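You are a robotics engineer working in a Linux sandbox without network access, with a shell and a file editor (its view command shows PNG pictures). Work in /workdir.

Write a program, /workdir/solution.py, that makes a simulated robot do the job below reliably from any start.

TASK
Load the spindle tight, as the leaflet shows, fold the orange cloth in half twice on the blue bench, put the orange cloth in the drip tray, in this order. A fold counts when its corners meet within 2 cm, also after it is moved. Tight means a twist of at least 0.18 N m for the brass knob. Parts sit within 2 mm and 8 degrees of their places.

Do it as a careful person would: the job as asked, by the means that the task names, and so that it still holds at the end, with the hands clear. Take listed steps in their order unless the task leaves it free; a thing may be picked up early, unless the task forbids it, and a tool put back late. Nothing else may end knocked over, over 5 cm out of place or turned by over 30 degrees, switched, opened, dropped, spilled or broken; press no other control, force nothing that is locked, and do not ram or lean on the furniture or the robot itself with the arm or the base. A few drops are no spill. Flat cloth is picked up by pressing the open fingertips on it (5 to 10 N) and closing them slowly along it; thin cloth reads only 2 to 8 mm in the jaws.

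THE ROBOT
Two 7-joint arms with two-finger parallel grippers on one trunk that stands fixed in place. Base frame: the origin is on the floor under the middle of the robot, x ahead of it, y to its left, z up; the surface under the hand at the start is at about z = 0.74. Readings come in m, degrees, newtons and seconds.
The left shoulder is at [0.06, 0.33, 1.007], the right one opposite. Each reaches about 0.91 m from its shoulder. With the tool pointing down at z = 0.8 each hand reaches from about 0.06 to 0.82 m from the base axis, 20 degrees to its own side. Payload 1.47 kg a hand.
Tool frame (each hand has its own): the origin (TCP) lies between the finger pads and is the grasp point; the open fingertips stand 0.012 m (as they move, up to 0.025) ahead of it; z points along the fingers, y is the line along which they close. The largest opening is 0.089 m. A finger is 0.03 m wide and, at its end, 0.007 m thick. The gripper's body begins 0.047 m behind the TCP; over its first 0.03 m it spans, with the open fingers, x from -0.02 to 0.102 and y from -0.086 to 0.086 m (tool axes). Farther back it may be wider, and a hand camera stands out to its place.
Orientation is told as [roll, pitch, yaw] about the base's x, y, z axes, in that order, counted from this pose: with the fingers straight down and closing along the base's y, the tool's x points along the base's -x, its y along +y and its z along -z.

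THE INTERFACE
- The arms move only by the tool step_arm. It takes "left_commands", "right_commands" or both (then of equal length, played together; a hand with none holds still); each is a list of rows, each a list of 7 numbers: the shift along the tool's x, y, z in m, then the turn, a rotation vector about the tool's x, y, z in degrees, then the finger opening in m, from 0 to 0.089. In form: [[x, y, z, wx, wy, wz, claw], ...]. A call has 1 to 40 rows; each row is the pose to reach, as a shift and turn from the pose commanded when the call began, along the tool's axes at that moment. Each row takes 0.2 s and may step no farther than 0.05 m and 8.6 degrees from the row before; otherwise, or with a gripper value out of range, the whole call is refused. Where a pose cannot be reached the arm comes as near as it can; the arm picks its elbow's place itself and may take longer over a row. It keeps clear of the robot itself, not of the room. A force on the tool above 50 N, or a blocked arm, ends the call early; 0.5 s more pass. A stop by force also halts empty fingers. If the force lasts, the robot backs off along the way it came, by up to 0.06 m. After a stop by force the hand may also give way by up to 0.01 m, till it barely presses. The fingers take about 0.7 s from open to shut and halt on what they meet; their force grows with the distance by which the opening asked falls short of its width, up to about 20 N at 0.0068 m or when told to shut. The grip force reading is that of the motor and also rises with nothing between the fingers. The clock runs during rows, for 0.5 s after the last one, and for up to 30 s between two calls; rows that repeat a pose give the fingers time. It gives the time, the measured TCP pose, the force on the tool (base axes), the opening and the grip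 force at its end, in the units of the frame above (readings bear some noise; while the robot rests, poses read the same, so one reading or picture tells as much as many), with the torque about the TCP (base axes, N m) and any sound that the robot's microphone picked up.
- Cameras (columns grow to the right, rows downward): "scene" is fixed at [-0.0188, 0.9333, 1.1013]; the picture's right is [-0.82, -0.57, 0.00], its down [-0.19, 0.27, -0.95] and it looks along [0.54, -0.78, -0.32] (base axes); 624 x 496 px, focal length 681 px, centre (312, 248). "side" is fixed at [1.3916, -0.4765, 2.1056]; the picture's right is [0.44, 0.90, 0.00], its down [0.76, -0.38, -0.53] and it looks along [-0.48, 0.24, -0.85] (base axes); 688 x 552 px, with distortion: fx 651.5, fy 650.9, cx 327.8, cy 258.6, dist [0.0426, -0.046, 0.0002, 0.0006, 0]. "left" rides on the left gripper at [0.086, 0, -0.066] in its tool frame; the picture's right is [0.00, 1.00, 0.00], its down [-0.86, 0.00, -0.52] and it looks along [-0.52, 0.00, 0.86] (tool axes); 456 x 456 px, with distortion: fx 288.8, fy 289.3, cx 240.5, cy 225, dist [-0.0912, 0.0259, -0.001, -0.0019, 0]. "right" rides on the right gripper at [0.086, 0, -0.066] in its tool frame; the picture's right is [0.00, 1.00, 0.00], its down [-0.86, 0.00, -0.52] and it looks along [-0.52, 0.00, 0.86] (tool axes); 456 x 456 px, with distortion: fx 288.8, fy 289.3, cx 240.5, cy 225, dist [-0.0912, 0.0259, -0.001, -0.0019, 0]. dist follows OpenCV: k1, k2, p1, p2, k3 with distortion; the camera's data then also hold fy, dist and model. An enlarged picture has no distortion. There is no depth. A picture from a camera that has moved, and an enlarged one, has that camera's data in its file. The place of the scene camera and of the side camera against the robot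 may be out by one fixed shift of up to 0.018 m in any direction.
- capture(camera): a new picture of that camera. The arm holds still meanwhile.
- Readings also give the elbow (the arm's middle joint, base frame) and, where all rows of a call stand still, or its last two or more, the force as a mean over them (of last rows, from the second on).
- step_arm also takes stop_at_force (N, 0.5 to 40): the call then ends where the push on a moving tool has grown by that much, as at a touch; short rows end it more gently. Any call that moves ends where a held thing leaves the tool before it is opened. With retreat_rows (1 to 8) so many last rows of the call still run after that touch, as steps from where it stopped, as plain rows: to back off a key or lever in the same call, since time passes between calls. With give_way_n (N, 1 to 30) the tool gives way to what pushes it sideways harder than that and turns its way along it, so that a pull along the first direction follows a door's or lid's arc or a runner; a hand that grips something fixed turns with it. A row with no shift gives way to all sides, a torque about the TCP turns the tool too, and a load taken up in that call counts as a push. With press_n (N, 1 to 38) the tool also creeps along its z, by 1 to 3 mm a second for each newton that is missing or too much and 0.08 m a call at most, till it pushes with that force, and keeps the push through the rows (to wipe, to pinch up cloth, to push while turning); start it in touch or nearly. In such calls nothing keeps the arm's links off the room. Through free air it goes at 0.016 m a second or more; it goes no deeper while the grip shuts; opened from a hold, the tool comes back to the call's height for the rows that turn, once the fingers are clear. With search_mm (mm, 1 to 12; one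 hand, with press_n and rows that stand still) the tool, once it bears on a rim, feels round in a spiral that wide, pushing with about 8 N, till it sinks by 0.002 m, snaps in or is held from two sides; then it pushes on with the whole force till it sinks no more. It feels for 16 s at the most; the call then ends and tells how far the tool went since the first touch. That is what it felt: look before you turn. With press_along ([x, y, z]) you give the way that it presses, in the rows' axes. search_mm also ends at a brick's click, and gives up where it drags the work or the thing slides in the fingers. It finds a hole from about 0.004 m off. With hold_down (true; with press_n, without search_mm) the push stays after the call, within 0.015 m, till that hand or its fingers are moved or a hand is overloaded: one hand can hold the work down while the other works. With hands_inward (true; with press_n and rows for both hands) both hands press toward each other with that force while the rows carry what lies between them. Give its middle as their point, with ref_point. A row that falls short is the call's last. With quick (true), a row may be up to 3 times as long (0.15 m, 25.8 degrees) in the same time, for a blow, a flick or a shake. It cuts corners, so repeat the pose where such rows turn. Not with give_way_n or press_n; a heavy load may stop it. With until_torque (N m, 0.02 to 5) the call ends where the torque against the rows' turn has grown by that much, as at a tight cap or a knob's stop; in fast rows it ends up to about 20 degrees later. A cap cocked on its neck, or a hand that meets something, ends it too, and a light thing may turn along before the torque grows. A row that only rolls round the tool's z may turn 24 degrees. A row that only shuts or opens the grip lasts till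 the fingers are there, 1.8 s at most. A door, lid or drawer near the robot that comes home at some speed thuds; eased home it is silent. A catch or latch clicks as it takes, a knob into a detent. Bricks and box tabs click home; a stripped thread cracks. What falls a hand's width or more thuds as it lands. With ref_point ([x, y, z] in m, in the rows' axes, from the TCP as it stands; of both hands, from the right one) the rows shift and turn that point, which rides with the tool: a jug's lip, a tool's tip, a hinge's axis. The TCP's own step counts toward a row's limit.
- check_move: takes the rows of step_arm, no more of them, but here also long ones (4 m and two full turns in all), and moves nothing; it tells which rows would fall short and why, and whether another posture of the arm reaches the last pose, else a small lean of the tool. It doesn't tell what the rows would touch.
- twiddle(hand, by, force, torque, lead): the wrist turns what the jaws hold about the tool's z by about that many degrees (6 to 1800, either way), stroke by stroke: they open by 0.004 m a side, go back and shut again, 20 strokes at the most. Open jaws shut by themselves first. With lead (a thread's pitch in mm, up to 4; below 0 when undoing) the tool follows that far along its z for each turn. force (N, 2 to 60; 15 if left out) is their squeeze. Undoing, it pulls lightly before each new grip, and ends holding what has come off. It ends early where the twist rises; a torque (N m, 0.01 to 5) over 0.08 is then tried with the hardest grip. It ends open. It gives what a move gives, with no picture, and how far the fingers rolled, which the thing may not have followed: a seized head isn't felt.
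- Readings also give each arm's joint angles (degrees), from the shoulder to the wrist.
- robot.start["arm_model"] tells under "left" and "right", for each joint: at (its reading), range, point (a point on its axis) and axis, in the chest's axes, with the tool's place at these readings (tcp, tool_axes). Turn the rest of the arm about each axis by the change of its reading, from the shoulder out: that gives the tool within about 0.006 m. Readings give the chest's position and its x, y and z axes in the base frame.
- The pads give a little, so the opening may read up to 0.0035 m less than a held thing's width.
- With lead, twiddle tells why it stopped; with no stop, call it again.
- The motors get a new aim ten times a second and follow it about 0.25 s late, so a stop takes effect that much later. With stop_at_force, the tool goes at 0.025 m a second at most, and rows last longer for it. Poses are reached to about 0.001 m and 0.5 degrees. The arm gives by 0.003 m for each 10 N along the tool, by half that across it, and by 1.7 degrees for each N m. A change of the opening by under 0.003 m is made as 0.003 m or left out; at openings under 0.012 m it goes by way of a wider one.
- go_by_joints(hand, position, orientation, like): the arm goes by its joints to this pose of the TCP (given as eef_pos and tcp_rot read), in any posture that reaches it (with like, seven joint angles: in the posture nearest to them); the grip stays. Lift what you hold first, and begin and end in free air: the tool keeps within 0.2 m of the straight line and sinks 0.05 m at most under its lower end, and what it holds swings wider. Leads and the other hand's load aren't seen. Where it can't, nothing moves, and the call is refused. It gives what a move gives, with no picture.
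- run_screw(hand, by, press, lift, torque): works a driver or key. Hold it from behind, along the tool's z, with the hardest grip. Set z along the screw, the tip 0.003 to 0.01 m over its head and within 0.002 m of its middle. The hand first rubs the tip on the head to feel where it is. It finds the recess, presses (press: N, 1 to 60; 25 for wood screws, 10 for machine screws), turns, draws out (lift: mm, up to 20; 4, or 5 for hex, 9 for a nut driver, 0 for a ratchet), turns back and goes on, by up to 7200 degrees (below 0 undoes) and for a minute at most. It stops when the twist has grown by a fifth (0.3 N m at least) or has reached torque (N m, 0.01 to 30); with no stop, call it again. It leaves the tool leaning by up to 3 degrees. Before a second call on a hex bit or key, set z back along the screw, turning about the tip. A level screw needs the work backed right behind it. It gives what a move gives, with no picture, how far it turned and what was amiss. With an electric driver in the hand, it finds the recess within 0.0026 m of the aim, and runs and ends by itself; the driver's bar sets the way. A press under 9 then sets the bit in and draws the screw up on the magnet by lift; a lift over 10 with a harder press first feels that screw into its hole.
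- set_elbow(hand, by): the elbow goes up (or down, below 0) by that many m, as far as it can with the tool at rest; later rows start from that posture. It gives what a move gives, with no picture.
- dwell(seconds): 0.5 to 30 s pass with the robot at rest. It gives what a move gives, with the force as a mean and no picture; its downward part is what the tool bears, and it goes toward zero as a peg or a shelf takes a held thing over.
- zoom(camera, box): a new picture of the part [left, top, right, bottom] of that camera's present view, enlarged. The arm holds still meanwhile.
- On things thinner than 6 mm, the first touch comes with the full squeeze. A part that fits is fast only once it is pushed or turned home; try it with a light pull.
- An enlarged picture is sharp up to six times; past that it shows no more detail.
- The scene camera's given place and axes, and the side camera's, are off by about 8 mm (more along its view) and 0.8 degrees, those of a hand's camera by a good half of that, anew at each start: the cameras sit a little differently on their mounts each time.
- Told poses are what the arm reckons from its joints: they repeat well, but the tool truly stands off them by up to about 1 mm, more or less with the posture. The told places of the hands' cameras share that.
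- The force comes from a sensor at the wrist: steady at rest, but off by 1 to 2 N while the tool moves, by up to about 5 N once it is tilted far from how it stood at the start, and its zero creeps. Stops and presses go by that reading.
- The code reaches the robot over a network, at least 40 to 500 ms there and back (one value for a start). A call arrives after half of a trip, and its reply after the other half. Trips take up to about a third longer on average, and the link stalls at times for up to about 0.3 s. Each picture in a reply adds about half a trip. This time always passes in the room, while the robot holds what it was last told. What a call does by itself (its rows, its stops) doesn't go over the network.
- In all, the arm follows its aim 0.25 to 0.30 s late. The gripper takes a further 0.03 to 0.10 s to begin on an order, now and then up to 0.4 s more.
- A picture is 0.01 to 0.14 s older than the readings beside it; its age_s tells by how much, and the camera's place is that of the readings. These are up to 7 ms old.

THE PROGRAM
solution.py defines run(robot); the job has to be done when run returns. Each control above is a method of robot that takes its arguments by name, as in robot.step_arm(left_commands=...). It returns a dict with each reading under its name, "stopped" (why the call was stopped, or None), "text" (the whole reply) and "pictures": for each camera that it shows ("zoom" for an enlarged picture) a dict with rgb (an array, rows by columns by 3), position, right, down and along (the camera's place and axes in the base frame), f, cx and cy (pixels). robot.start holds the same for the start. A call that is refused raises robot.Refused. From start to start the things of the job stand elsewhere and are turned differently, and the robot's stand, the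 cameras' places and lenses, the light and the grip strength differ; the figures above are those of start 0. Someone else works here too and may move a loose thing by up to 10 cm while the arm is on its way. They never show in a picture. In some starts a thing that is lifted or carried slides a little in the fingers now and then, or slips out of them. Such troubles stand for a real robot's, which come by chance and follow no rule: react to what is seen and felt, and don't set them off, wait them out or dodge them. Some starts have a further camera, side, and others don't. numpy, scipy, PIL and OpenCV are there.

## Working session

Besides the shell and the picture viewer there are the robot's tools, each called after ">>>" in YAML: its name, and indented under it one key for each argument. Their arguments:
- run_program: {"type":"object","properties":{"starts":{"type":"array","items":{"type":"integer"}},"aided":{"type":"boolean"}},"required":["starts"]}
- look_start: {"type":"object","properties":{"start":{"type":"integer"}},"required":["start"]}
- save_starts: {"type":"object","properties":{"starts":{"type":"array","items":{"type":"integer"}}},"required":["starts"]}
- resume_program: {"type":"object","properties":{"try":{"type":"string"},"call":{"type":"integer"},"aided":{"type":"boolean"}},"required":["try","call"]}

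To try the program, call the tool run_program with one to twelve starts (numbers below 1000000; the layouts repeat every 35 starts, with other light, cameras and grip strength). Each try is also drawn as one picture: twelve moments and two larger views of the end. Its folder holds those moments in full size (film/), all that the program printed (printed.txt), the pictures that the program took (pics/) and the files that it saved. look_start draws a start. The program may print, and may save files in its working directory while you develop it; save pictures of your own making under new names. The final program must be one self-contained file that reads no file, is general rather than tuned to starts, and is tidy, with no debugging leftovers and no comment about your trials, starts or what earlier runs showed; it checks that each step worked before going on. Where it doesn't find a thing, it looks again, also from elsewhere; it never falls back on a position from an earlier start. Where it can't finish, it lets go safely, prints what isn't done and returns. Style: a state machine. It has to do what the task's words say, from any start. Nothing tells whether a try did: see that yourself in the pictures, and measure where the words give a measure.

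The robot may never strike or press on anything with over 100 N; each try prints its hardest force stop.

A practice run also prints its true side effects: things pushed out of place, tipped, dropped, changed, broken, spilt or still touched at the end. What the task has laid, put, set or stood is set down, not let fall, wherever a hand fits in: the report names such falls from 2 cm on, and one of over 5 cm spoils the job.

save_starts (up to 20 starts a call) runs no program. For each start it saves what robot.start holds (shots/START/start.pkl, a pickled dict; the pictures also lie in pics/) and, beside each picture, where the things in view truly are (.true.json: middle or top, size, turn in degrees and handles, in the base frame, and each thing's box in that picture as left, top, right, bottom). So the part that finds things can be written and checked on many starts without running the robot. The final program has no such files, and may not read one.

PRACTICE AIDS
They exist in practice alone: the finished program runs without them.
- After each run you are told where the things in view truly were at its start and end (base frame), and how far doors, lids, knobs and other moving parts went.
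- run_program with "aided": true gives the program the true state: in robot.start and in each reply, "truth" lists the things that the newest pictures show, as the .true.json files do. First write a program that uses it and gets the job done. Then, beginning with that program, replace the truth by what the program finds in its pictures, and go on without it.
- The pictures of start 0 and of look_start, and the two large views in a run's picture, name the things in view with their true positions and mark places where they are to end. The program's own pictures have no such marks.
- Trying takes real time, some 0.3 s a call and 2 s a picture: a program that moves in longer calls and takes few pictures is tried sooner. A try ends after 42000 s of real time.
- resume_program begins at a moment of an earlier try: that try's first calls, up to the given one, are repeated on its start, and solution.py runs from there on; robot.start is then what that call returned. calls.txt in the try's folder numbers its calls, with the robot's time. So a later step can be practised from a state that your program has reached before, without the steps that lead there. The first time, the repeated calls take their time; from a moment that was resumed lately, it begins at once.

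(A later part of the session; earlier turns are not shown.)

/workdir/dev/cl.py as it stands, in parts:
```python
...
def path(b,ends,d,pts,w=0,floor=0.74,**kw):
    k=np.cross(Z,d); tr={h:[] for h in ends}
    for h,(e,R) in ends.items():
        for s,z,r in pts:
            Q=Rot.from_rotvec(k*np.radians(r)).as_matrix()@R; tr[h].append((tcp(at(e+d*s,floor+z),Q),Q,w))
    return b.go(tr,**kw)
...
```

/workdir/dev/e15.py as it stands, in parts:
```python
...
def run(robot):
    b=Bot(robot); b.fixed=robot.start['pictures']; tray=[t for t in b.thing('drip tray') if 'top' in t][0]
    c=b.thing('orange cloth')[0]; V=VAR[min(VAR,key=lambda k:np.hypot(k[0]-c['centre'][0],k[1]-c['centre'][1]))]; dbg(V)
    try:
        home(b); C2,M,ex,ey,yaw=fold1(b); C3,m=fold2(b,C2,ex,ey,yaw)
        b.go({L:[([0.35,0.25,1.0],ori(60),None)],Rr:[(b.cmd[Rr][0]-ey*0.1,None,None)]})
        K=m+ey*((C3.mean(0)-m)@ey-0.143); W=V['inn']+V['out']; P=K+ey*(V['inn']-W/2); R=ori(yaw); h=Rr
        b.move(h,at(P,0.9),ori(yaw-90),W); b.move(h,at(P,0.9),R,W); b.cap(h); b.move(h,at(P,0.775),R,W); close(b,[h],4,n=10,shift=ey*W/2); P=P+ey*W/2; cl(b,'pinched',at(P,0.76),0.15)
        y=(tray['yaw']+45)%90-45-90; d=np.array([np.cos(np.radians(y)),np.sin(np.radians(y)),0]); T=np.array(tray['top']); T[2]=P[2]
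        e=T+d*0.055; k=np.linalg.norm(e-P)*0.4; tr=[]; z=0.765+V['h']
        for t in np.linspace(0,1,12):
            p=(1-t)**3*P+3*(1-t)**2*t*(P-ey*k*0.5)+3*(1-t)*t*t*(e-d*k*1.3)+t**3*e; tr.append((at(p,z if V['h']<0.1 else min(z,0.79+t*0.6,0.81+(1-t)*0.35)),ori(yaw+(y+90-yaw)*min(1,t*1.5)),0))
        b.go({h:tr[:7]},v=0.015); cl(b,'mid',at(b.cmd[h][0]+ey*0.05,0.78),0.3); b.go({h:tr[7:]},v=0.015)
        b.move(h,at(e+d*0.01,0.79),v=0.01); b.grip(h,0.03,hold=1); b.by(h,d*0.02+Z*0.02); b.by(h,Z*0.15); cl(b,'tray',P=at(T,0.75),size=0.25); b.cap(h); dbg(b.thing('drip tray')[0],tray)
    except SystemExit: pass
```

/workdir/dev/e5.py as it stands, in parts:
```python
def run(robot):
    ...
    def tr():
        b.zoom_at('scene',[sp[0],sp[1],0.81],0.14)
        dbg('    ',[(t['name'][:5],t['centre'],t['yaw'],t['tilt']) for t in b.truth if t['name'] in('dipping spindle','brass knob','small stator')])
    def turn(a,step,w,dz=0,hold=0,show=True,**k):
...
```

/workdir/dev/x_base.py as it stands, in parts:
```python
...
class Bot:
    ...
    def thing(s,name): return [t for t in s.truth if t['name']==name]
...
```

View /workdir/v.png

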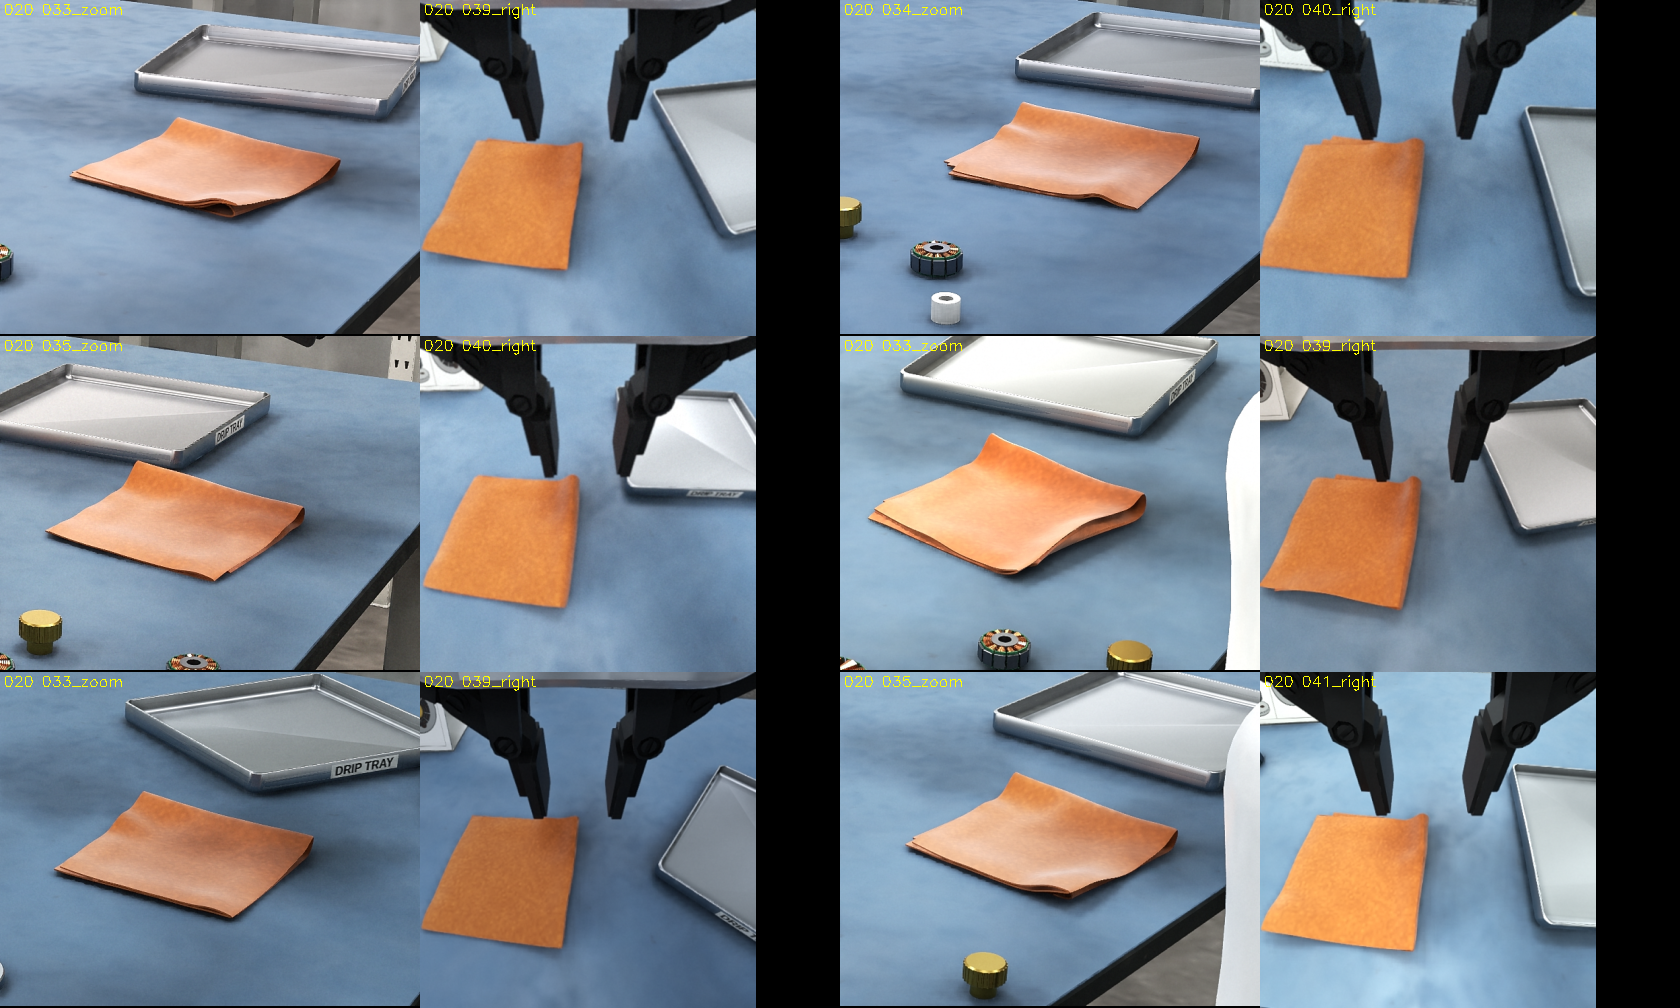

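```bash
cd /workdir; for e in 6 7 12 13; do echo "=== e$e"; cat dev/e$e.py | cut -c1-240; done; cat runs/009_start0/dbg.txt | cut -c1-200; cat runs/010_start1/dbg.txt | cut -c1-200
```

```text
=== e6
def run(robot):
    b=Bot(robot); b.fixed=robot.start['pictures']; L,Rr='left','right'
    def cl(tag='',cam='scene',P=(0.45,-0.13,0.78),size=0.45):
        b.zoom_at(cam,P,size); c=b.thing('orange cloth')[0]; dbg('   ',tag,{k:v for k,v in c.items() if k not in('name','box','corners')}); return np.array(c['own_corners'])
    C=np.array(b.thing('orange cloth')[0]['own_corners'])  # nl, nr, fr, fl
    ex=(C[2]-C[1]+C[3]-C[0]); ex/=np.linalg.norm(ex); ey=np.array([-ex[1],ex[0],0]); yaw=np.degrees(np.arctan2(ex[1],ex[0]))
    W=0.035
    P={L:C[0]+ex*0.017-ey*0.018,Rr:C[1]+ex*0.017+ey*0.018}
    Q={L:C[3]-ex*0.017-ey*0.018,Rr:C[2]-ex*0.017+ey*0.018}
    O={L:ori(yaw+90),Rr:ori(yaw-90)}
    at=lambda p,z:np.array([p[0],p[1],z])
    b.go({h:[(at(P[h],0.92),O[h],W),(at(P[h],0.775),O[h],W)] for h in P})
    b.go({h:[(None,None,W)] for h in P},hold=8,press_n=7); b.show(L); b.show(Rr)
    cl('pressed',P=at(P[L],0.75),size=0.12)
    b.go({h:[(None,None,0.0)] for h in P},n=12,hold=2,press_n=7); b.show(L); b.show(Rr)
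    cl('closed',P=at(P[L],0.75),size=0.12)
    b.go({h:[(at(P[h],0.80),O[h],0)] for h in P},v=0.01); b.show(L); b.show(Rr)
    cl('lifted',P=at(P[L],0.77),size=0.12); b.cap(L)
    def arc(h,t): return at(P[h]+(Q[h]-P[h])*(1-np.cos(t))/2,0.775+0.115*np.sin(t))
    b.go({h:[(arc(h,t),O[h],0) for t in np.radians(range(20,91,10))] for h in P},v=0.03); cl('half')
    b.go({h:[(arc(h,t),O[h],0) for t in np.radians(range(100,181,10))] for h in P},v=0.03); cl('end'); b.show(L); b.show(Rr)
    cl('end',P=at(Q[L],0.76),size=0.12)
    b.go({h:[(None,None,0.03)] for h in P},n=4); cl('open',P=at(Q[L],0.76),size=0.12)
    b.go({h:[(at(Q[h],0.95),O[h],0.03)] for h in P}); cl('done'); cl('done','side')
    b.save()
=== e7
VAR={(0.428,-0.146):dict(phi=45,d=0.024,out=0.0),(0.42,-0.07):dict(phi=45,d=0.016,out=0.004),(0.426,-0.094):dict(phi=90,d=0.024,out=0.0,ov=0.008),(0.443,-0.077):dict(phi=0,d=0.014,out=0.004,ov=0.012)}
def run(robot):
    b=Bot(robot); b.fixed=robot.start['pictures']; L,Rr='left','right'
    c=b.thing('orange cloth')[0]; V=VAR[min(VAR,key=lambda k:np.hypot(k[0]-c['centre'][0],k[1]-c['centre'][1]))]; dbg(V)
    def cl(tag='',cam='scene',P=(0.45,-0.13,0.78),size=0.45):
        b.zoom_at(cam,P,size); c=b.thing('orange cloth')[0]; dbg('   ',tag,c['own_corners'],c['top_z'],c['lies_open']); return np.array(c['own_corners'])
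    C=np.array(c['own_corners']); C=C[np.argsort(np.mod(np.arctan2(*(C-C.mean(0))[:,1::-1].T)-np.pi/2,2*np.pi))]; dbg(C.tolist())  # nl, nr, fr, fl
    ex=(C[2]-C[1]+C[3]-C[0]); ex[2]=0; ex/=np.linalg.norm(ex); ey=np.array([-ex[1],ex[0],0])
    at=lambda p,z:np.array([p[0],p[1],z])
    W=V['d']+V['out']; P={};P1={};Q={};O={}
    for h,c0,c1,sg in((L,C[0],C[3],-1),(Rr,C[1],C[2],1)):
        u=ex*np.cos(np.radians(V['phi']))+sg*ey*np.sin(np.radians(V['phi']))
        lat=np.zeros(3) if V['phi']==45 else (sg*ey if V['phi']==0 else ex)*(V['ov']-0.015)
        P[h]=c0+u*(V['d']-W/2)+lat; P1[h]=c0+u*(V['d']-0.001)+lat
        a=np.degrees(np.arctan2(u[1],u[0]))-90; a=(a+90)%180-90
        if h==L and a<-50: a+=180
        if h==Rr and a>40: a-=180
        O[h]=ori(a); Q[h]=c1+(P1[h]-c0)@ey*ey
    b.go({h:[(at(P[h],0.92),O[h],W),(at(P[h],0.772),O[h],W)] for h in P})
    b.go({h:[(None,None,W)] for h in P},hold=6,press_n=7)
    b.go({h:[(at(P1[h],b.cmd[h][0][2]),None,0.0)] for h in P},n=10,hold=2,press_n=7); b.show(L); b.show(Rr)
    cl('closed',P=at(P[L],0.75),size=0.1)
    def arc(h,t): return at(P1[h]+(Q[h]-P1[h])*(1-np.cos(t))/2,0.778+0.11*np.sin(t))
    b.go({h:[(arc(h,t),O[h],0) for t in np.radians(range(10,91,10))] for h in P},v=0.03); cl('half',P=arc(L,np.pi/2)-[0,0,0.03],size=0.15)
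    b.go({h:[(arc(h,t)-ex*0.02*min(1,(t-np.pi/2)),O[h],0) for t in np.radians(range(100,181,10))]+[(at(Q[h],0.776),O[h],0)] for h in P},v=0.03); b.show(L); b.show(Rr)
    cl('end',P=at(Q[L],0.76),size=0.12)
    b.go({h:[(None,None,0.02)] for h in P},n=3)
    b.go({h:[(at(Q[h],0.95),O[h],0.03)] for h in P}); cl('done',P=at(Q[L],0.75),size=0.12); cl('done','side',P=at((C[2]+C[3])/2-ex*0.07,0.75),size=0.35)
=== e12
VAR={(0.455,-0.135):dict(W=0.04,sh=0.02,h1=0.08,s2=0.03,h2=0.025,roll=25),(0.503,0.008):dict(W=0.04,sh=0.02,h1=0.06,s2=0.02,h2=0.025,roll=0),(0.573,-0.084):dict(W=0.04,sh=0.0,h1=0.08,s2=0.04,h2=0.03,roll=25),(0.542,-0.066):dict(W=0.037,sh=0
def run(robot):
    b=Bot(robot); b.fixed=robot.start['pictures']
    c=b.thing('orange cloth')[0]; V=VAR[min(VAR,key=lambda k:np.hypot(k[0]-c['centre'][0],k[1]-c['centre'][1]))]; dbg(V)
    try:
        home(b); C2,M,ex,ey,yaw=fold1(b); E=C2.mean(0)+ey*0.002
        P={L:E-ex*0.138,Rr:E-ex*0.010}; O={L:ori(yaw,18),Rr:ori(yaw-180,18)}
        b.go({L:[(tcp(at(P[L]+ey*0.13,0.92),O[L]),O[L],None)],Rr:[(tcp(at(P[Rr]-ey*0.13,0.92),O[Rr]),O[Rr],None)]})
        pinch2(b,P,O,V['W'],6,-ey*V['sh']); m=E-ex*0.07; cl(b,'pinched',at(m,0.76),0.3)
        en={h:(P[h],O[h]) for h in P}; d=-ey
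        path(b,en,d,[(V['sh'],0.03,0),(0,0.16,0),(-0.09,0.16,0)],v=0.02,hold=3); cl(b,'hang',at(m+ey*0.09,0.8),0.3); b.cap(Rr)
        path(b,en,d,[(-0.06,0.13,0),(0.0,V['h1'],V['roll']),(0.03,V['h1'],V['roll'])],v=0.012); cl(b,'high',at(m,0.78),0.25)
        path(b,en,d,[(0.03+V['s2'],V['h2'],V['roll'])],v=0.012); cl(b,'low',at(m,0.76),0.25)
        path(b,en,d,[(0.03+V['s2'],V['h2'],V['roll'])],w=0.022,hold=1)
        path(b,en,d,[(0.06+V['s2'],V['h2']+0.01,V['roll']),(0.07+V['s2'],0.15,0)],w=0.022,v=0.015)
        cl(b,'done2',P=at(m,0.75),size=0.25); b.cap(Rr)
    except SystemExit: pass
=== e13
def close(b,hs,press,n=12,shift=np.zeros(3)):
    b.go({h:[(None,None,None)] for h in hs},hold=6,press_n=press)
    b.go({h:[(b.cmd[h][0]+shift,None,0.0)] for h in hs},n=n,hold=1,press_n=press)
def run(robot):
    b=Bot(robot); b.fixed=robot.start['pictures']; W=0.038
    try:
        home(b); C2,M,ex,ey,yaw=fold1(b); k0=int(M[0]*1000)
        for k in range(4):
            mode,inset=[('sim',0.010),('seq',0.010),('lift',0.010),('seq',0.018)][(k+k0)%4]; dbg(mode,inset)
            E=C2.mean(0)+ey*0.002
            P={L:E-ex*0.138,Rr:E-ex*inset}; O={L:ori(yaw,18),Rr:ori(yaw-180,18)}
            b.go({L:[(tcp(at(P[L]+ey*0.13,0.9),O[L]),O[L],W)],Rr:[(tcp(at(P[Rr]-ey*0.13,0.9),O[Rr]),O[Rr],W)]})
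            b.go({h:[(tcp(at(P[h],0.87),O[h],W),O[h],W)] for h in P})
            b.go({h:[(tcp(at(P[h],0.75 if h==L or mode=='sim' else 0.78),O[h],W),O[h],W)] for h in P})
            if mode=='sim': close(b,[L,Rr],6)
            else:
                close(b,[L],6); b.by(L,[0,0,0.015 if mode=='lift' else 0.002],v=0.005); cl(b,'seed',at(E-ex*0.07,0.76),0.3); b.cap(Rr)
                b.move(Rr,tcp(at(P[Rr],0.75),O[Rr],W),v=0.01); close(b,[Rr],6)
            b.go({h:[(b.cmd[h][0]+Z*0.01,None,0)] for h in P},hold=3); dbg('   w',[(b.last[h+'_gripper_width'],b.last[h+'_grip_force']) for h in P])
            cl(b,'pinched',at(E-ex*0.07,0.76),0.3)
            b.go({h:[(None,None,0.02)] for h in P}); b.go({h:[(b.cmd[h][0]+Z*0.12,None,None)] for h in P})
            S={L:E-ex*0.07+ey*0.105,Rr:E-ex*0.07-ey*0.105}; O={L:ori(yaw+90),Rr:ori(yaw-90)}
            b.go({L:[(b.cmd[L][0]+ey*0.14,None,None)],Rr:[(b.cmd[Rr][0]-ey*0.14,None,None)]})
            b.go({h:[(at(S[h]+(S[h]-E+ex*0.07)*0.4,0.9),O[h],0.085),(at(S[h],0.80),O[h],0.085),(at(S[h],0.76),O[h],0.085)] for h in S})
            b.go({h:[(None,None,None)] for h in S},hold=5,press_n=4)
            b.go({L:[(b.cmd[L][0]+ey*0.025,None,None)],Rr:[(b.cmd[Rr][0]-ey*0.025,None,None)]},v=0.004,press_n=4)
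            b.go({h:[(b.cmd[h][0]+Z*0.14,None,None)] for h in S}); C2=cl(b,'smoothed',at(E-ex*0.07,0.76),0.35)
    except SystemExit: pass
[1] turn 50 t149.1 p[0.5591, 0.1295, 0.8833] e[0. 0. 0.] r[0.1, -0.1, -50.5] F[-1.4, 0.6, 2.8] T[0.08, 0.1, 0.03] w0.0257 g20.0  []
[5] turn 270 t159.1 p[0.5601, 0.1302, 0.8806] e[0. 0. 0.] r[-0.1, 0.0, -50.2] F[0.5, 1.7, 4.2] T[0.04, 0.13, 0.02] w0.0264 g20.2  []
[9] turn 270 t168.8 p[0.5591, 0.1287, 0.8798] e[0. 0. 0.] r[-0.1, -0.2, -50.2] F[0.6, -1.9, 3.3] T[0.01, 0.05, 0.02] w0.0257 g19.7  []
[13] turn 270 t177.7 p[0.5611, 0.1303, 0.881] e[0. 0. 0.] r[0.1, -0.3, -50.3] F[2.1, 0.6, 3.6] T[0.05, 0.12, 0.01] w0.0264 g19.7  []
[17] turn 270 t188.1 p[0.5584, 0.1285, 0.8806] e[0. 0. 0.] r[-0.3, -0.2, -50.2] F[-1.1, -2.3, 3.3] T[-0.07, 0.01, 0.01] w0.0257 g19.7  []
[21] turn 270 t197.9 p[0.5609, 0.1306, 0.879] e[0. 0. 0.] r[0.3, -0.2, -50.1] F[2.2, 1.8, 4.0] T[0.06, 0.01, 0.03] w0.0264 g20.1  []
[25] turn 270 t208.1 p[0.5582, 0.1298, 0.8768] e[0. 0. 0.] r[-0.2, 0.1, -50.2] F[-2.3, 0.3, 4.1] T[0.03, -0.03, 0.02] w0.0257 g20.1  []
[29] turn 270 t216.9 p[0.5602, 0.1307, 0.8751] e[0. 0. 0.] r[-0.1, -0.2, -50.1] F[1.1, 1.9, 3.1] T[0.03, 0.11, 0.02] w0.0264 g19.8  []
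[33] turn 270 t223.5 p[0.5599, 0.1316, 0.8775] e[0. 0. 0.] r[-0.1, 0.1, 167.9] F[0.4, 0.9, 0.4] T[0.03, 0.01, -0.02] w0.0257 g19.3  ['stopped in row 3 (left hand): the torque grew by the amount asked;
     [('dippi', [0.561, 0.131, 0.795], 112.0, 0), ('small', [0.561, 0.131, 0.834], -83.0, 0), ('brass', [0.561, 0.131, 0.853], 90.0, 0)]
[36] turn 48.0 t225.9 p[0.5595, 0.1305, 0.8774] e[0. 0. 0.] r[-0.1, 0.2, 119.7] F[0.3, 0.1, 0.2] T[0.0, 0.04, 0.01] w0.036 g0.0  []
[38] turn 0.01 t229.2 p[0.5607, 0.131, 0.8777] e[0. 0. 0.] r[-0.2, 0.0, 120.0] F[1.1, 3.9, 7.6] T[0.04, 0.06, -0.01] w0.0259 g19.6  []
[39] turn 6 t230.4 p[0.5606, 0.1292, 0.8775] e[0. 0. 0.] r[-0.3, 0.0, 113.9] F[2.7, -0.3, 6.3] T[0.01, -0.03, 0.06] w0.0259 g19.7  []
[40] turn 6 t231.7 p[0.5603, 0.129, 0.8772] e[0. 0. 0.] r[-0.1, 0.1, 108.0] F[1.5, -0.5, 6.3] T[0.03, -0.12, 0.09] w0.0259 g20.1  []
[41] turn 6 t232.9 p[0.5601, 0.1287, 0.877] e[0. 0. 0.] r[-0.2, 0.2, 102.0] F[0.5, 0.6, 8.3] T[0.01, 0.11, 0.09] w0.0257 g20.0  []
[42] turn 6 t234.1 p[0.5598, 0.1286, 0.8769] e[0. 0. 0.] r[-0.3, 0.1, 96.0] F[0.0, -0.4, 8.1] T[-0.07, 0.05, 0.12] w0.0257 g20.0  []
[43] turn 6 t235.4 p[0.5594, 0.1285, 0.8768] e[0. 0. 0.] r[-0.1, 0.0, 90.2] F[0.2, -0.6, 6.5] T[-0.06, -0.04, 0.09] w0.0257 g19.5  []
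     [('dippi', [0.559, 0.128, 0.795], 96.0, 0), ('small', [0.559, 0.128, 0.834], -102.0, 0), ('brass', [0.559, 0.128, 0.853], 65.0, 0)]
[45] turn 0.01 t237.5 p[0.5595, 0.1284, 0.8768] e[0. 0. 0.] r[-0.1, -0.1, 90.0] F[-1.7, 1.6, 14.0] T[0.04, 0.12, 0.04] w0.0257 g20.4  []
[46] turn 6 t238.7 p[0.56, 0.1282, 0.8765] e[0. 0. 0.] r[-0.3, 0.0, 84.2] F[-1.9, 1.4, 13.5] T[-0.04, 0.05, 0.14] w0.0259 g19.7  []
[47] turn 6 t239.9 p[0.5605, 0.1277, 0.8762] e[0. 0. 0.] r[-0.4, 0.0, 78.2] F[0.6, 0.8, 13.3] T[-0.01, 0.08, 0.16] w0.0259 g19.9  []
[48] turn 6 t241.2 p[0.5602, 0.1279, 0.876] e[0. 0. 0.] r[-0.4, 0.0, 72.1] F[-0.4, -0.7, 13.0] T[-0.04, 0.1, 0.16] w0.0259 g19.9  []
[49] turn 6 t242.4 p[0.5606, 0.128, 0.8758] e[0. 0. 0.] r[-0.3, 0.0, 66.5] F[0.4, -0.2, 12.5] T[-0.01, 0.02, 0.16] w0.0259 g20.0  []
[50] turn 6 t243.6 p[0.5602, 0.128, 0.8751] e[0. 0. 0.] r[-0.3, 0.1, 60.2] F[-0.4, -0.7, 12.9] T[-0.02, -0.01, 0.23] w0.0264 g19.5  []
     [('dippi', [0.56, 0.127, 0.795], 79.0, 0), ('small', [0.56, 0.128, 0.834], -123.0, 0), ('brass', [0.56, 0.127, 0.853], 42.0, 0)]
[53] turn 0.01 t246.0 p[0.5588, 0.1303, 0.8689] e[0. 0. 0.] r[0.0, -0.1, 60.0] F[0.2, 0.1, 0.5] T[-0.01, 0.03, 0.01] w0.0365 g0.0  []
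[55] turn 0.01 t249.4 p[0.5611, 0.1296, 0.8688] e[0. 0. 0.] r[-0.4, -0.2, 60.1] F[1.3, 0.9, 13.9] T[-0.01, 0.07, 0.04] w0.0259 g19.6  []
[56] turn -2 t250.4 p[0.5611, 0.1296, 0.8686] e[0. 0. 0.] r[-0.2, 0.1, 61.7] F[1.3, 1.0, 13.4] T[-0.06, -0.03, -0.05] w0.0259 g19.9  []
[57] turn -2 t251.4 p[0.5611, 0.1294, 0.8683] e[0. 0. 0.] r[-0.4, 0.0, 63.8] F[1.9, 0.4, 13.8] T[-0.01, 0.05, -0.08] w0.0259 g20.0  []
[58] turn -2 t252.5 p[0.561, 0.1293, 0.868] e[0. 0. 0.] r[-0.2, 0.0, 65.5] F[1.8, 0.6, 13.7] T[-0.01, 0.0, -0.05] w0.0257 g20.1  []
[59] turn -2 t253.5 p[0.5607, 0.1293, 0.8678] e[0. 0. 0.] r[-0.4, 0.1, 67.5] F[2.2, 0.5, 13.3] T[-0.01, 0.01, -0.07] w0.0257 g20.1  []
[60] turn -2 t254.5 p[0.5606, 0.1293, 0.8675] e[0. 0. 0.] r[-0.4, -0.1, 69.4] F[0.1, 0.2, 13.4] T[0.05, 0.05, -0.1] w0.0257 g19.9  []
[61] turn -2 t255.5 p[0.5604, 0.1294, 0.8671] e[0. 0. 0.] r[-0.1, -0.1, 71.6] F[0.3, 0.7, 13.3] T[0.0, 0.0, -0.13] w0.0257 g19.5  []
[62] turn -2 t256.6 p[0.5603, 0.1293, 0.8669] e[0. 0. 0.] r[-0.3, 0.1, 73.5] F[0.2, 0.2, 13.5] T[0.04, 0.1, -0.11] w0.0257 g19.3  []
[63] turn -2 t257.7 p[0.5603, 0.1293, 0.8668] e[0. 0. 0.] r[-0.1, 0.0, 75.4] F[-0.2, 1.2, 14.1] T[-0.01, 0.02, -0.09] w0.0257 g19.5  []
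     [('dippi', [0.56, 0.127, 0.795], 80.0, 0), ('small', [0.56, 0.128, 0.834], -119.0, 0), ('brass', [0.56, 0.127, 0.853], 47.0, 0)]
[2]  t6.7 p[0.3116, -0.0067, 0.7653] e[0. 0. 0.] r[-0.4, 0.0, 83.3] F[0.1, 0.6, 7.0] T[0.03, -0.11, 0.01] w0.0352 g0.7  []
[2]  t6.7 p[0.2857, -0.2563, 0.766] e[0. 0. 0.] r[0.2, 0.1, -96.8] F[-0.5, -0.6, 5.9] T[0.0, -0.09, -0.03] w0.0348 g0.5  []
    pressed {'centre': [0.428, -0.146, 0.741], 'top_z': 0.752, 'own_corners': [[0.297, 0.013, 0.741], [0.266, -0.273, 0.741], [0.561, -0.305, 0.741], [0.588, -0.023, 0.741]], 'lies_open': 1.0}
[4]  t11.1 p[0.3119, -0.0072, 0.7661] e[0. 0. 0.] r[-0.5, 0.1, 83.2] F[0.1, -0.2, 7.6] T[0.03, -0.08, 0.01] w0.0023 g27.9  []
[4]  t11.1 p[0.286, -0.2562, 0.7663] e[0. 0. 0.] r[0.1, -0.1, -96.9] F[0.3, 0.4, 3.7] T[-0.04, -0.05, 0.0] w0.0023 g28.4  []
    closed {'centre': [0.417, -0.145, 0.741], 'top_z': 0.757, 'own_corners': [[0.314, 0.011, 0.741], [0.283, -0.274, 0.742], [0.547, -0.307, 0.741], [0.574, -0.018, 0.741]], 'lies_open': 0.95}
[6]  t13.1 p[0.3094, -0.0046, 0.7967] e[-1.4  1.3 -3.3] r[0.3, -0.3, 83.2] F[-0.1, 0.1, -0.2] T[-0.03, -0.04, 0.0] w0.0023 g27.4  []
[6]  t13.1 p[0.282, -0.2581, 0.7971] e[-2.  -1.  -2.9] r[0.0, 0.0, -96.4] F[-0.2, 0.1, -0.4] T[-0.01, -0.04, -0.01] w0.0023 g28.2  []
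    lifted {'centre': [0.411, -0.145, 0.747], 'top_z': 0.788, 'own_corners': [[0.311, 0.014, 0.772], [0.28, -0.276, 0.773], [0.541, -0.306, 0.741], [0.569, -0.02, 0.741]], 'lies_open': 0.93}
    half {'centre': [0.455, -0.15, 0.777], 'top_z': 0.878, 'own_corners': [[0.441, -0.003, 0.86], [0.411, -0.29, 0.863], [0.541, -0.306, 0.741], [0.568, -0.02, 0.741]], 'lies_open': 0.52}
    end {'centre': [0.511, -0.157, 0.743], 'top_z': 0.762, 'own_corners': [[0.569, -0.019, 0.744], [0.542, -0.303, 0.748], [0.542, -0.306, 0.741], [0.569, -0.02, 0.741]], 'lies_open': 0.46}
[12]  t19.0 p[0.5681, -0.0377, 0.7689] e[-0.9  1.2 -6.1] r[0.6, 0.1, 83.3] F[0.0, 0.0, 0.2] T[-0.01, -0.01, 0.0] w0.0023 g27.8  []
[12]  t19.0 p[0.5444, -0.285, 0.7715] e[-1.8  0.1 -3.5] r[0.0, 0.0, -96.5] F[0.2, -0.4, 0.0] T[0.06, 0.04, -0.01] w0.0023 g27.8  []
    end {'centre': [0.511, -0.157, 0.743], 'top_z': 0.763, 'own_corners': [[0.569, -0.019, 0.744], [0.542, -0.303, 0.748], [0.542, -0.306, 0.741], [0.568, -0.02, 0.741]], 'lies_open': 0.46}
    open {'centre': [0.51, -0.156, 0.743], 'top_z': 0.762, 'own_corners': [[0.56, -0.017, 0.745], [0.528, -0.302, 0.748], [0.542, -0.306, 0.741], [0.568, -0.019, 0.741]], 'lies_open': 0.46}
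    done {'centre': [0.51, -0.156, 0.743], 'top_z': 0.759, 'own_corners': [[0.56, -0.017, 0.745], [0.521, -0.301, 0.745], [0.542, -0.306, 0.741], [0.568, -0.019, 0.741]], 'lies_open': 0.46}
    done {'centre': [0.51, -0.156, 0.743], 'top_z': 0.759, 'own_corners': [[0.56, -0.017, 0.745], [0.521, -0.301, 0.745], [0.542, -0.306, 0.741], [0.568, -0.019, 0.741]], 'lies_open': 0.46}
```

```bash
cd /workdir; for i in 1 28 33 6; do echo; cat runs/011_start$i/dbg.txt | cut -c1-200; done; python3 - <<'E'
import glob,cv2,numpy as np,os
rows=[]
for r in sorted(glob.glob('/workdir/runs/011*')):
    fs=sorted(f for f in glob.glob(r+'/pics/*.png') if not os.path.basename(f).startswith('000'))[:4]
    rows.append(np.hstack([cv2.resize(cv2.imread(f),(380,300),interpolation=cv2.INTER_AREA) for f in fs]))
cv2.imwrite('/workdir/v.png',np.vstack(rows))
E
```

```text
{'phi': 45, 'd': 0.024, 'out': 0.0}
[[0.296, 0.014, 0.741], [0.265, -0.273, 0.741], [0.561, -0.305, 0.741], [0.588, -0.023, 0.741]]
[3]  t18.8 p[0.3094, -0.0029, 0.7662] e[0. 0. 0.] r[-0.3, 0.0, 38.3] F[-1.0, 0.9, 6.5] T[-0.04, 0.04, 0.0] w0.0016 g0.0  []
[3]  t18.8 p[0.283, -0.2589, 0.7662] e[0. 0. 0.] r[0.5, -0.1, -51.8] F[0.6, -1.0, 3.3] T[0.05, 0.02, 0.0] w0.002 g28.0  []
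    closed [[0.308, -0.002, 0.741], [0.283, -0.26, 0.741], [0.559, -0.306, 0.741], [0.586, -0.021, 0.741]] 0.75 0.99
    half [[0.292, -0.08, 0.741], [0.424, -0.275, 0.86], [0.572, -0.309, 0.741], [0.568, -0.017, 0.741]] 0.868 0.74
[7]  t25.0 p[0.5851, -0.0393, 0.7705] e[-1.  -0.1 -5.5] r[0.3, 0.2, 38.2] F[0.0, -0.3, -0.2] T[0.02, -0.01, 0.0] w0.0 g22.8  []
[7]  t25.0 p[0.5619, -0.2894, 0.7712] e[-1.  -0.6 -4.8] r[-0.5, 0.1, -51.7] F[-0.1, -0.3, 0.4] T[0.08, 0.03, 0.0] w0.002 g28.1  []
    end [[0.33, -0.153, 0.741], [0.562, -0.29, 0.746], [0.599, -0.306, 0.741], [0.561, -0.02, 0.741]] 0.762 0.62
    done [[0.331, -0.155, 0.741], [0.563, -0.306, 0.743], [0.608, -0.301, 0.741], [0.561, -0.019, 0.741]] 0.761 0.62
    done [[0.331, -0.155, 0.741], [0.563, -0.306, 0.743], [0.608, -0.301, 0.741], [0.561, -0.019, 0.741]] 0.761 0.62

{'phi': 90, 'd': 0.024, 'out': 0.0, 'ov': 0.008}
[[0.264, 0.036, 0.741], [0.291, -0.251, 0.741], [0.588, -0.224, 0.741], [0.558, 0.058, 0.741]]
[3]  t8.0 p[0.2593, 0.0128, 0.7657] e[0. 0. 0.] r[-0.2, -0.4, 4.7] F[-0.4, 1.7, 8.1] T[0.01, -0.06, 0.03] w0.0016 g12.7  []
[3]  t8.0 p[0.2821, -0.2292, 0.7656] e[0. 0. 0.] r[-0.2, -0.4, 4.8] F[-0.6, -2.0, 10.5] T[-0.04, -0.1, -0.02] w0.0 g22.4  []
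    closed [[0.265, 0.013, 0.74], [0.29, -0.232, 0.74], [0.582, -0.228, 0.741], [0.552, 0.061, 0.741]] 0.752 0.98
    half [[0.415, 0.025, 0.859], [0.302, -0.143, 0.743], [0.574, -0.231, 0.741], [0.554, 0.061, 0.741]] 0.87 0.68
[7]  t13.4 p[0.5586, 0.0365, 0.771] e[-1.3  1.4 -5. ] r[0.2, 0.4, 4.7] F[0.1, -0.1, 0.0] T[0.0, 0.02, 0.0] w0.0016 g12.1  []
[7]  t13.4 p[0.5842, -0.2014, 0.7711] e[-1.9 -0.3 -4.9] r[0.0, 0.4, 4.9] F[-0.1, 0.3, -0.1] T[-0.04, -0.04, 0.0] w0.0 g22.6  []
    end [[0.564, 0.037, 0.746], [0.341, -0.089, 0.744], [0.572, -0.235, 0.741], [0.57, 0.058, 0.741]] 0.772 0.57
    done [[0.582, 0.063, 0.756], [0.341, -0.09, 0.744], [0.572, -0.235, 0.741], [0.571, 0.056, 0.741]] 0.773 0.57
    done [[0.582, 0.063, 0.756], [0.341, -0.09, 0.744], [0.572, -0.235, 0.741], [0.571, 0.056, 0.741]] 0.773 0.57

{'phi': 0, 'd': 0.014, 'out': 0.004, 'ov': 0.012}
[[0.295, 0.069, 0.741], [0.293, -0.22, 0.741], [0.591, -0.222, 0.741], [0.59, 0.062, 0.741]]
[3]  t33.3 p[0.3076, 0.0713, 0.766] e[0. 0. 0.] r[0.0, 0.1, 89.0] F[-1.3, 0.4, 7.5] T[-0.09, 0.07, -0.01] w0.0015 g0.1  []
[3]  t33.3 p[0.3051, -0.223, 0.7662] e[0. 0. 0.] r[0.2, 0.1, -90.9] F[0.1, -0.5, 4.2] T[0.0, 0.03, 0.01] w0.0015 g0.0  []
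    closed [[0.295, 0.067, 0.74], [0.292, -0.219, 0.74], [0.589, -0.224, 0.741], [0.587, 0.065, 0.741]] 0.752 1.0
    half [[0.296, 0.07, 0.741], [0.292, -0.22, 0.742], [0.589, -0.224, 0.741], [0.587, 0.065, 0.741]] 0.751 1.0
[7]  t39.5 p[0.5884, 0.0666, 0.7728] e[-1.6  1.6 -3.2] r[0.2, -0.1, 89.1] F[0.2, -0.8, -0.1] T[0.12, 0.02, 0.01] w0.0 g22.6  []
[7]  t39.5 p[0.5905, -0.2255, 0.7734] e[-0.5 -0.5 -2.6] r[-0.2, 0.0, -90.8] F[0.3, -0.1, 0.0] T[0.04, 0.03, 0.0] w0.0 g22.6  []
    end [[0.296, 0.07, 0.741], [0.292, -0.22, 0.742], [0.589, -0.224, 0.741], [0.587, 0.065, 0.741]] 0.751 1.0
    done [[0.296, 0.07, 0.741], [0.292, -0.22, 0.742], [0.589, -0.224, 0.741], [0.587, 0.065, 0.741]] 0.751 1.0
    done [[0.296, 0.07, 0.741], [0.292, -0.22, 0.742], [0.589, -0.224, 0.741], [0.587, 0.065, 0.741]] 0.751 1.0

{'phi': 45, 'd': 0.016, 'out': 0.004}
[[0.285, 0.087, 0.741], [0.259, -0.2, 0.741], [0.555, -0.228, 0.741], [0.578, 0.056, 0.741]]
[3]  t27.6 p[0.2944, 0.0761, 0.7661] e[0. 0. 0.] r[0.0, 0.0, 39.2] F[-1.1, 0.9, 6.9] T[0.0, -0.01, 0.01] w0.0 g8.5  []
[3]  t27.6 p[0.2696, -0.1903, 0.766] e[0. 0. 0.] r[0.1, -0.1, -50.8] F[0.3, -0.1, 5.2] T[-0.03, -0.02, -0.01] w0.0 g7.6  []
    closed [[0.293, 0.079, 0.74], [0.27, -0.19, 0.741], [0.553, -0.225, 0.741], [0.573, 0.062, 0.741]] 0.746 1.0
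    half [[0.286, 0.089, 0.741], [0.266, -0.193, 0.749], [0.553, -0.225, 0.741], [0.573, 0.062, 0.741]] 0.749 1.0
[7]  t33.2 p[0.576, 0.0466, 0.7727] e[-0.9  1.2 -3.3] r[0.2, 0.1, 39.2] F[0.1, -0.3, -0.1] T[0.04, 0.01, 0.0] w0.0 g7.8  []
[7]  t33.2 p[0.5558, -0.2183, 0.7726] e[-0.3 -0.9 -3.4] r[-0.2, 0.1, -50.9] F[0.0, -0.1, -0.1] T[0.01, 0.0, -0.01] w0.0 g7.6  []
    end [[0.286, 0.089, 0.741], [0.266, -0.193, 0.749], [0.553, -0.225, 0.741], [0.573, 0.062, 0.741]] 0.749 1.0
    done [[0.286, 0.089, 0.741], [0.266, -0.193, 0.749], [0.553, -0.225, 0.741], [0.573, 0.062, 0.741]] 0.749 1.0
    done [[0.286, 0.089, 0.741], [0.266, -0.193, 0.749], [0.553, -0.225, 0.741], [0.573, 0.062, 0.741]] 0.749 1.0
```

View /workdir/v.png

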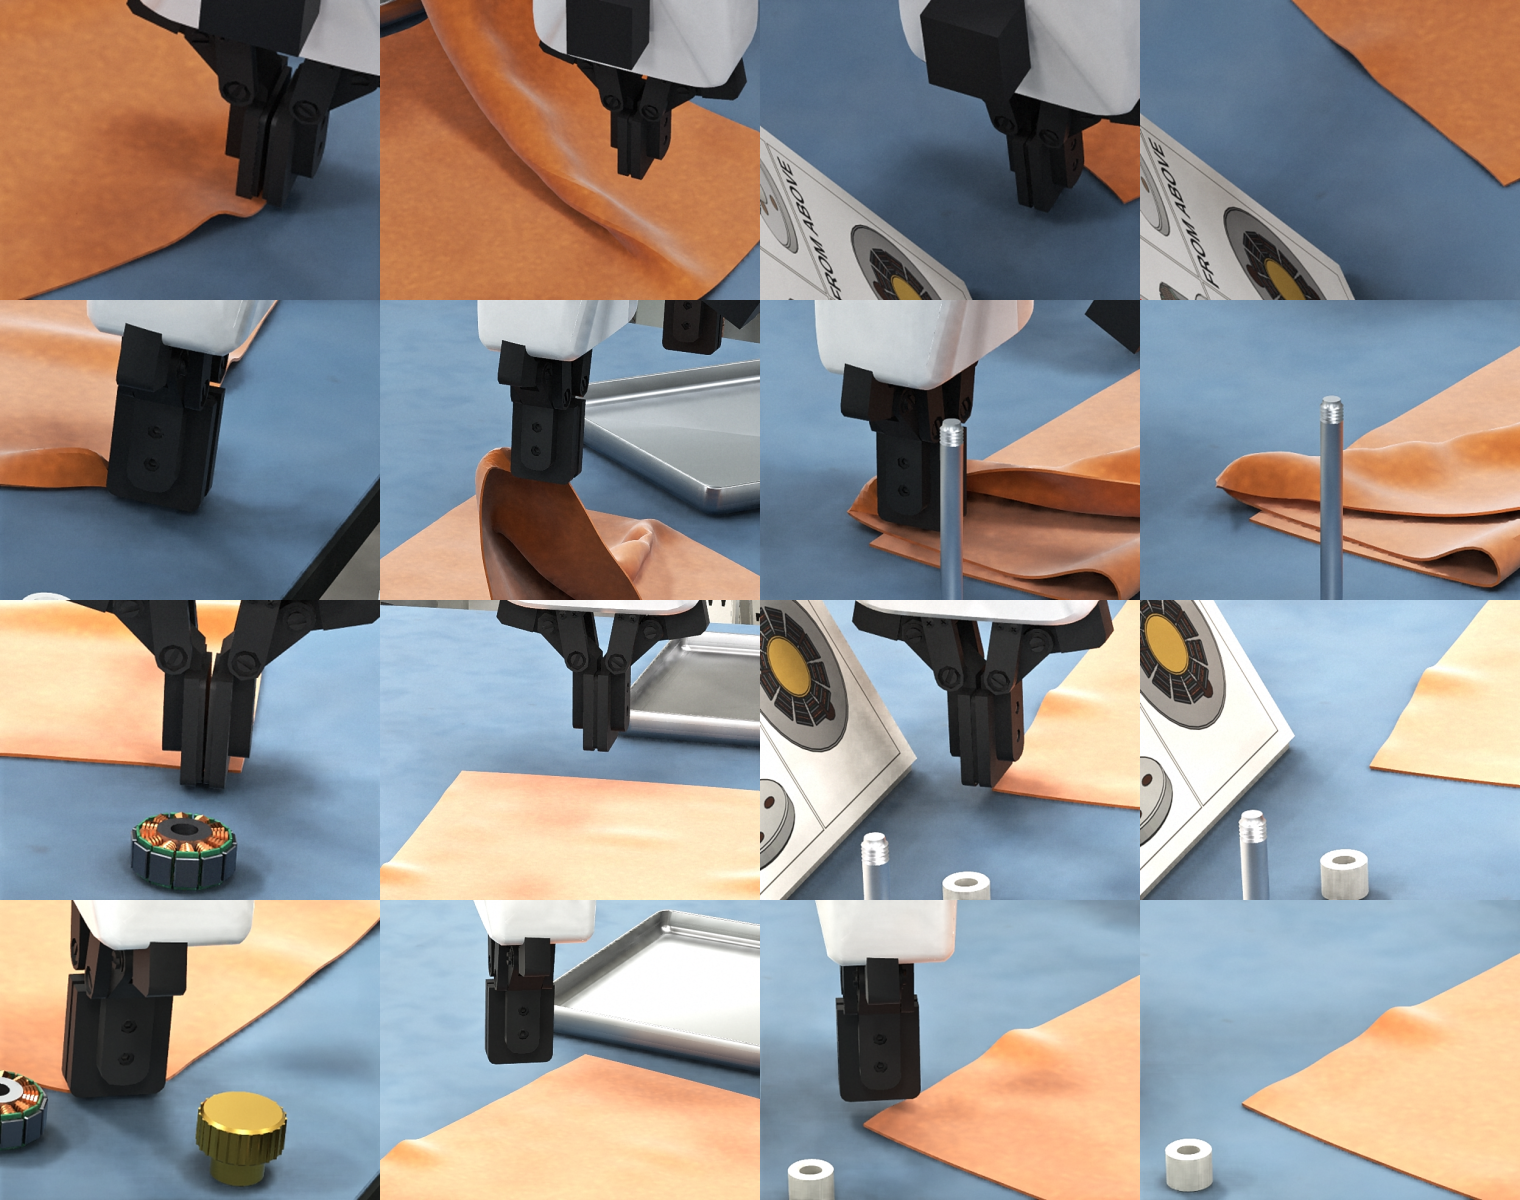

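```bash
cd /workdir; python3 - <<'E'
import json,glob
T={}
for i in range(35):
    for c in('side','scene','right'):
        try: th=json.load(open(f'shots/{i}/pics/000_{c}.true.json'))['things']
        except Exception: continue
        for t in th:
            T.setdefault(i,{}).setdefault(t['name'],t)
lay={i:tuple(T[i]['orange cloth']['centre'][:2]) for i in T}
open('dev/lay.py','w').write('LAY='+repr(lay)+'''
def layout(b):
    c=b.thing('orange cloth')[0]['centre']; return min(LAY,key=lambda k:np.hypot(LAY[k][0]-c[0],LAY[k][1]-c[1]))
''')
import numpy as np
for i in T:
    s=T[i].get('dipping spindle',{}).get('centre'); l=T[i].get('leaflet',{})
    print(i,lay[i],s and s[:2],l.get('centre',[0,0])[:2],l.get('yaw'),T[i]['drip tray'].get('centre',T[i]['drip tray'].get('top'))[:2])
E
cat dev/e14.py | cut -c1-250
```

```text
0 (0.455, -0.135) [0.558, 0.13] [0.816, 0.261] -89.0 [0.495, -0.453]
1 (0.428, -0.146) [0.522, 0.353] [0, 0] None [0.444, -0.431]
2 (0.573, -0.084) [0.548, 0.15] [0.862, 0.226] -92.0 [0.621, -0.349]
3 (0.488, -0.132) [0.623, 0.326] [0.791, 0.192] -90.0 [0.526, -0.445]
4 (0.379, -0.179) [0.346, 0.17] [0.738, 0.141] -87.0 [0.429, -0.536]
5 (0.503, 0.008) [0.577, 0.259] [0.758, 0.318] -94.0 [0.492, -0.326]
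6 (0.42, -0.07) [0.567, 0.241] [0.754, 0.255] -97.0 [0.507, -0.365]
7 (0.542, -0.066) [0.499, 0.163] [0.818, 0.284] -86.0 [0.496, -0.378]
8 (0.509, -0.127) [0.332, 0.375] [0.814, 0.193] -94.0 [0.459, -0.42]
9 (0.445, -0.127) [0.57, 0.218] [0.756, 0.149] -93.0 [0.415, -0.487]
10 (0.6, -0.112) [0.512, 0.092] [0.847, 0.212] -88.0 [0.54, -0.395]
11 (0.496, -0.024) [0.517, 0.212] [0.768, 0.267] -89.0 [0.557, -0.386]
12 (0.485, -0.119) [0.573, 0.119] [0.773, 0.238] -98.0 [0.527, -0.396]
13 (0.549, 0.045) [0.447, 0.276] [0.855, 0.347] -97.0 [0.55, -0.312]
14 (0.545, -0.091) [0.687, 0.16] [0, 0] None [0.53, -0.412]
15 (0.518, -0.112) [0.559, 0.096] [0.796, 0.205] -90.0 [0.561, -0.468]
16 (0.511, -0.033) [0.673, 0.193] [0, 0] None [0.564, -0.416]
17 (0.551, -0.1) [0.519, 0.294] [0, 0] None [0.479, -0.386]
18 (0.481, -0.127) [0.496, 0.229] [0.81, 0.126] -91.0 [0.492, -0.442]
19 (0.556, -0.073) [0.552, 0.344] [0, 0] None [0.507, -0.403]
20 (0.504, -0.062) [0.682, 0.153] [0, 0] None [0.613, -0.353]
21 (0.48, -0.182) [0.578, 0.078] [0.809, 0.112] -97.0 [0.6, -0.472]
22 (0.42, -0.075) [0.547, 0.163] [0.756, 0.253] -90.0 [0.478, -0.426]
23 (0.584, -0.124) [0.645, 0.112] [0, 0] None [0.632, -0.452]
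24 (0.464, -0.135) [0.473, 0.109] [0.828, 0.178] -90.0 [0.523, -0.498]
25 (0.416, -0.115) [0.316, 0.334] [0.753, 0.234] -91.0 [0.498, -0.488]
26 (0.502, -0.145) [0.593, 0.109] [0.798, 0.203] -84.0 [0.414, -0.419]
27 (0.469, -0.026) [0.676, 0.163] [0, 0] None [0.472, -0.414]
28 (0.426, -0.094) [0.468, 0.16] [0.719, 0.277] -87.0 [0.461, -0.418]
29 (0.511, -0.01) [0.425, 0.301] [0, 0] None [0.518, -0.343]
30 (0.419, -0.096) [0.314, 0.337] [0.767, 0.119] -92.0 [0.495, -0.416]
31 (0.56, -0.088) [0.373, 0.436] [0, 0] None [0.509, -0.398]
32 (0.464, -0.065) [0.373, 0.216] [0.75, 0.203] -82.0 [0.406, -0.406]
33 (0.443, -0.077) [0.535, 0.353] [0.73, 0.255] -93.0 [0.387, -0.427]
34 (0.49, -0.078) [0.431, 0.261] [0, 0] None [0.59, -0.376]
VAR={(0.455,-0.135):dict(l0=18,l1=18,up=0.003),(0.503,0.008):dict(l0=0,l1=20,up=0.005),(0.573,-0.084):dict(l0=18,l1=18,up=0.02),(0.542,-0.066):dict(l0=0,l1=20,up=0.02)}
def close(b,hs,press,n=12,shift=np.zeros(3)):
    b.go({h:[(None,None,None)] for h in hs},hold=6,press_n=press)
    b.go({h:[(b.cmd[h][0]+shift,None,0.0)] for h in hs},n=n,hold=1,press_n=press)
def run(robot):
    b=Bot(robot); b.fixed=robot.start['pictures']; W=0.04
    c=b.thing('orange cloth')[0]; V=VAR[min(VAR,key=lambda k:np.hypot(k[0]-c['centre'][0],k[1]-c['centre'][1]))]; dbg(V)
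    try:
        home(b); C2,M,ex,ey,yaw=fold1(b); E=C2.mean(0)+ey*0.002
        P={L:E-ex*(0.138 if V['l0'] else 0.128),Rr:E+ex*0.02}; O={L:ori(yaw,V['l0']),Rr:ori(yaw-180,18)}
        b.go({L:[(tcp(at(P[L]+ey*0.13,0.9),O[L]),O[L],W)],Rr:[(tcp(at(P[Rr]-ey*0.13,0.9),O[Rr]),O[Rr],0.06)]})
        b.go({L:[(tcp(at(P[L],0.87),O[L],W),O[L],W),(tcp(at(P[L],0.75),O[L],W),O[L],W)],Rr:[(tcp(at(P[Rr]+ex*0.03,z),O[Rr],W),O[Rr],0.06) for z in (0.87,0.80)]})
        close(b,[L],6); Q=ori(yaw,V['l1']); A=E-ex*0.138
        for s in (0,0.02,0.04):
            b.go({L:[(tcp(at(A-ex*s,0.742+V['up']),Q),Q,0)],Rr:[(tcp(at(P[Rr]-ex*s,0.78),O[Rr],W),O[Rr],0.06)]},v=0.005,rv=4); C=cl(b,'seed',at(E-ex*0.09,0.76),0.3); b.cap(Rr)
        B=C.mean(0)-ex*0.01
        b.move(Rr,tcp(at(B,0.744+V['up']*0.3),O[Rr],0),O[Rr],0.05,v=0.01); b.grip(Rr,0,n=12,hold=3); dbg('   w',[(b.last[h+'_gripper_width'],b.last[h+'_grip_force']) for h in P])
        en={L:(A-ex*0.04,Q),Rr:(B,O[Rr])}; d=-ey
        path(b,en,d,[(0,0.16,0),(-0.06,0.16,0)],v=0.02,hold=3); cl(b,'hang',at(E-ex*0.1+ey*0.06,0.8),0.3); b.cap(Rr)
    except SystemExit: pass
```

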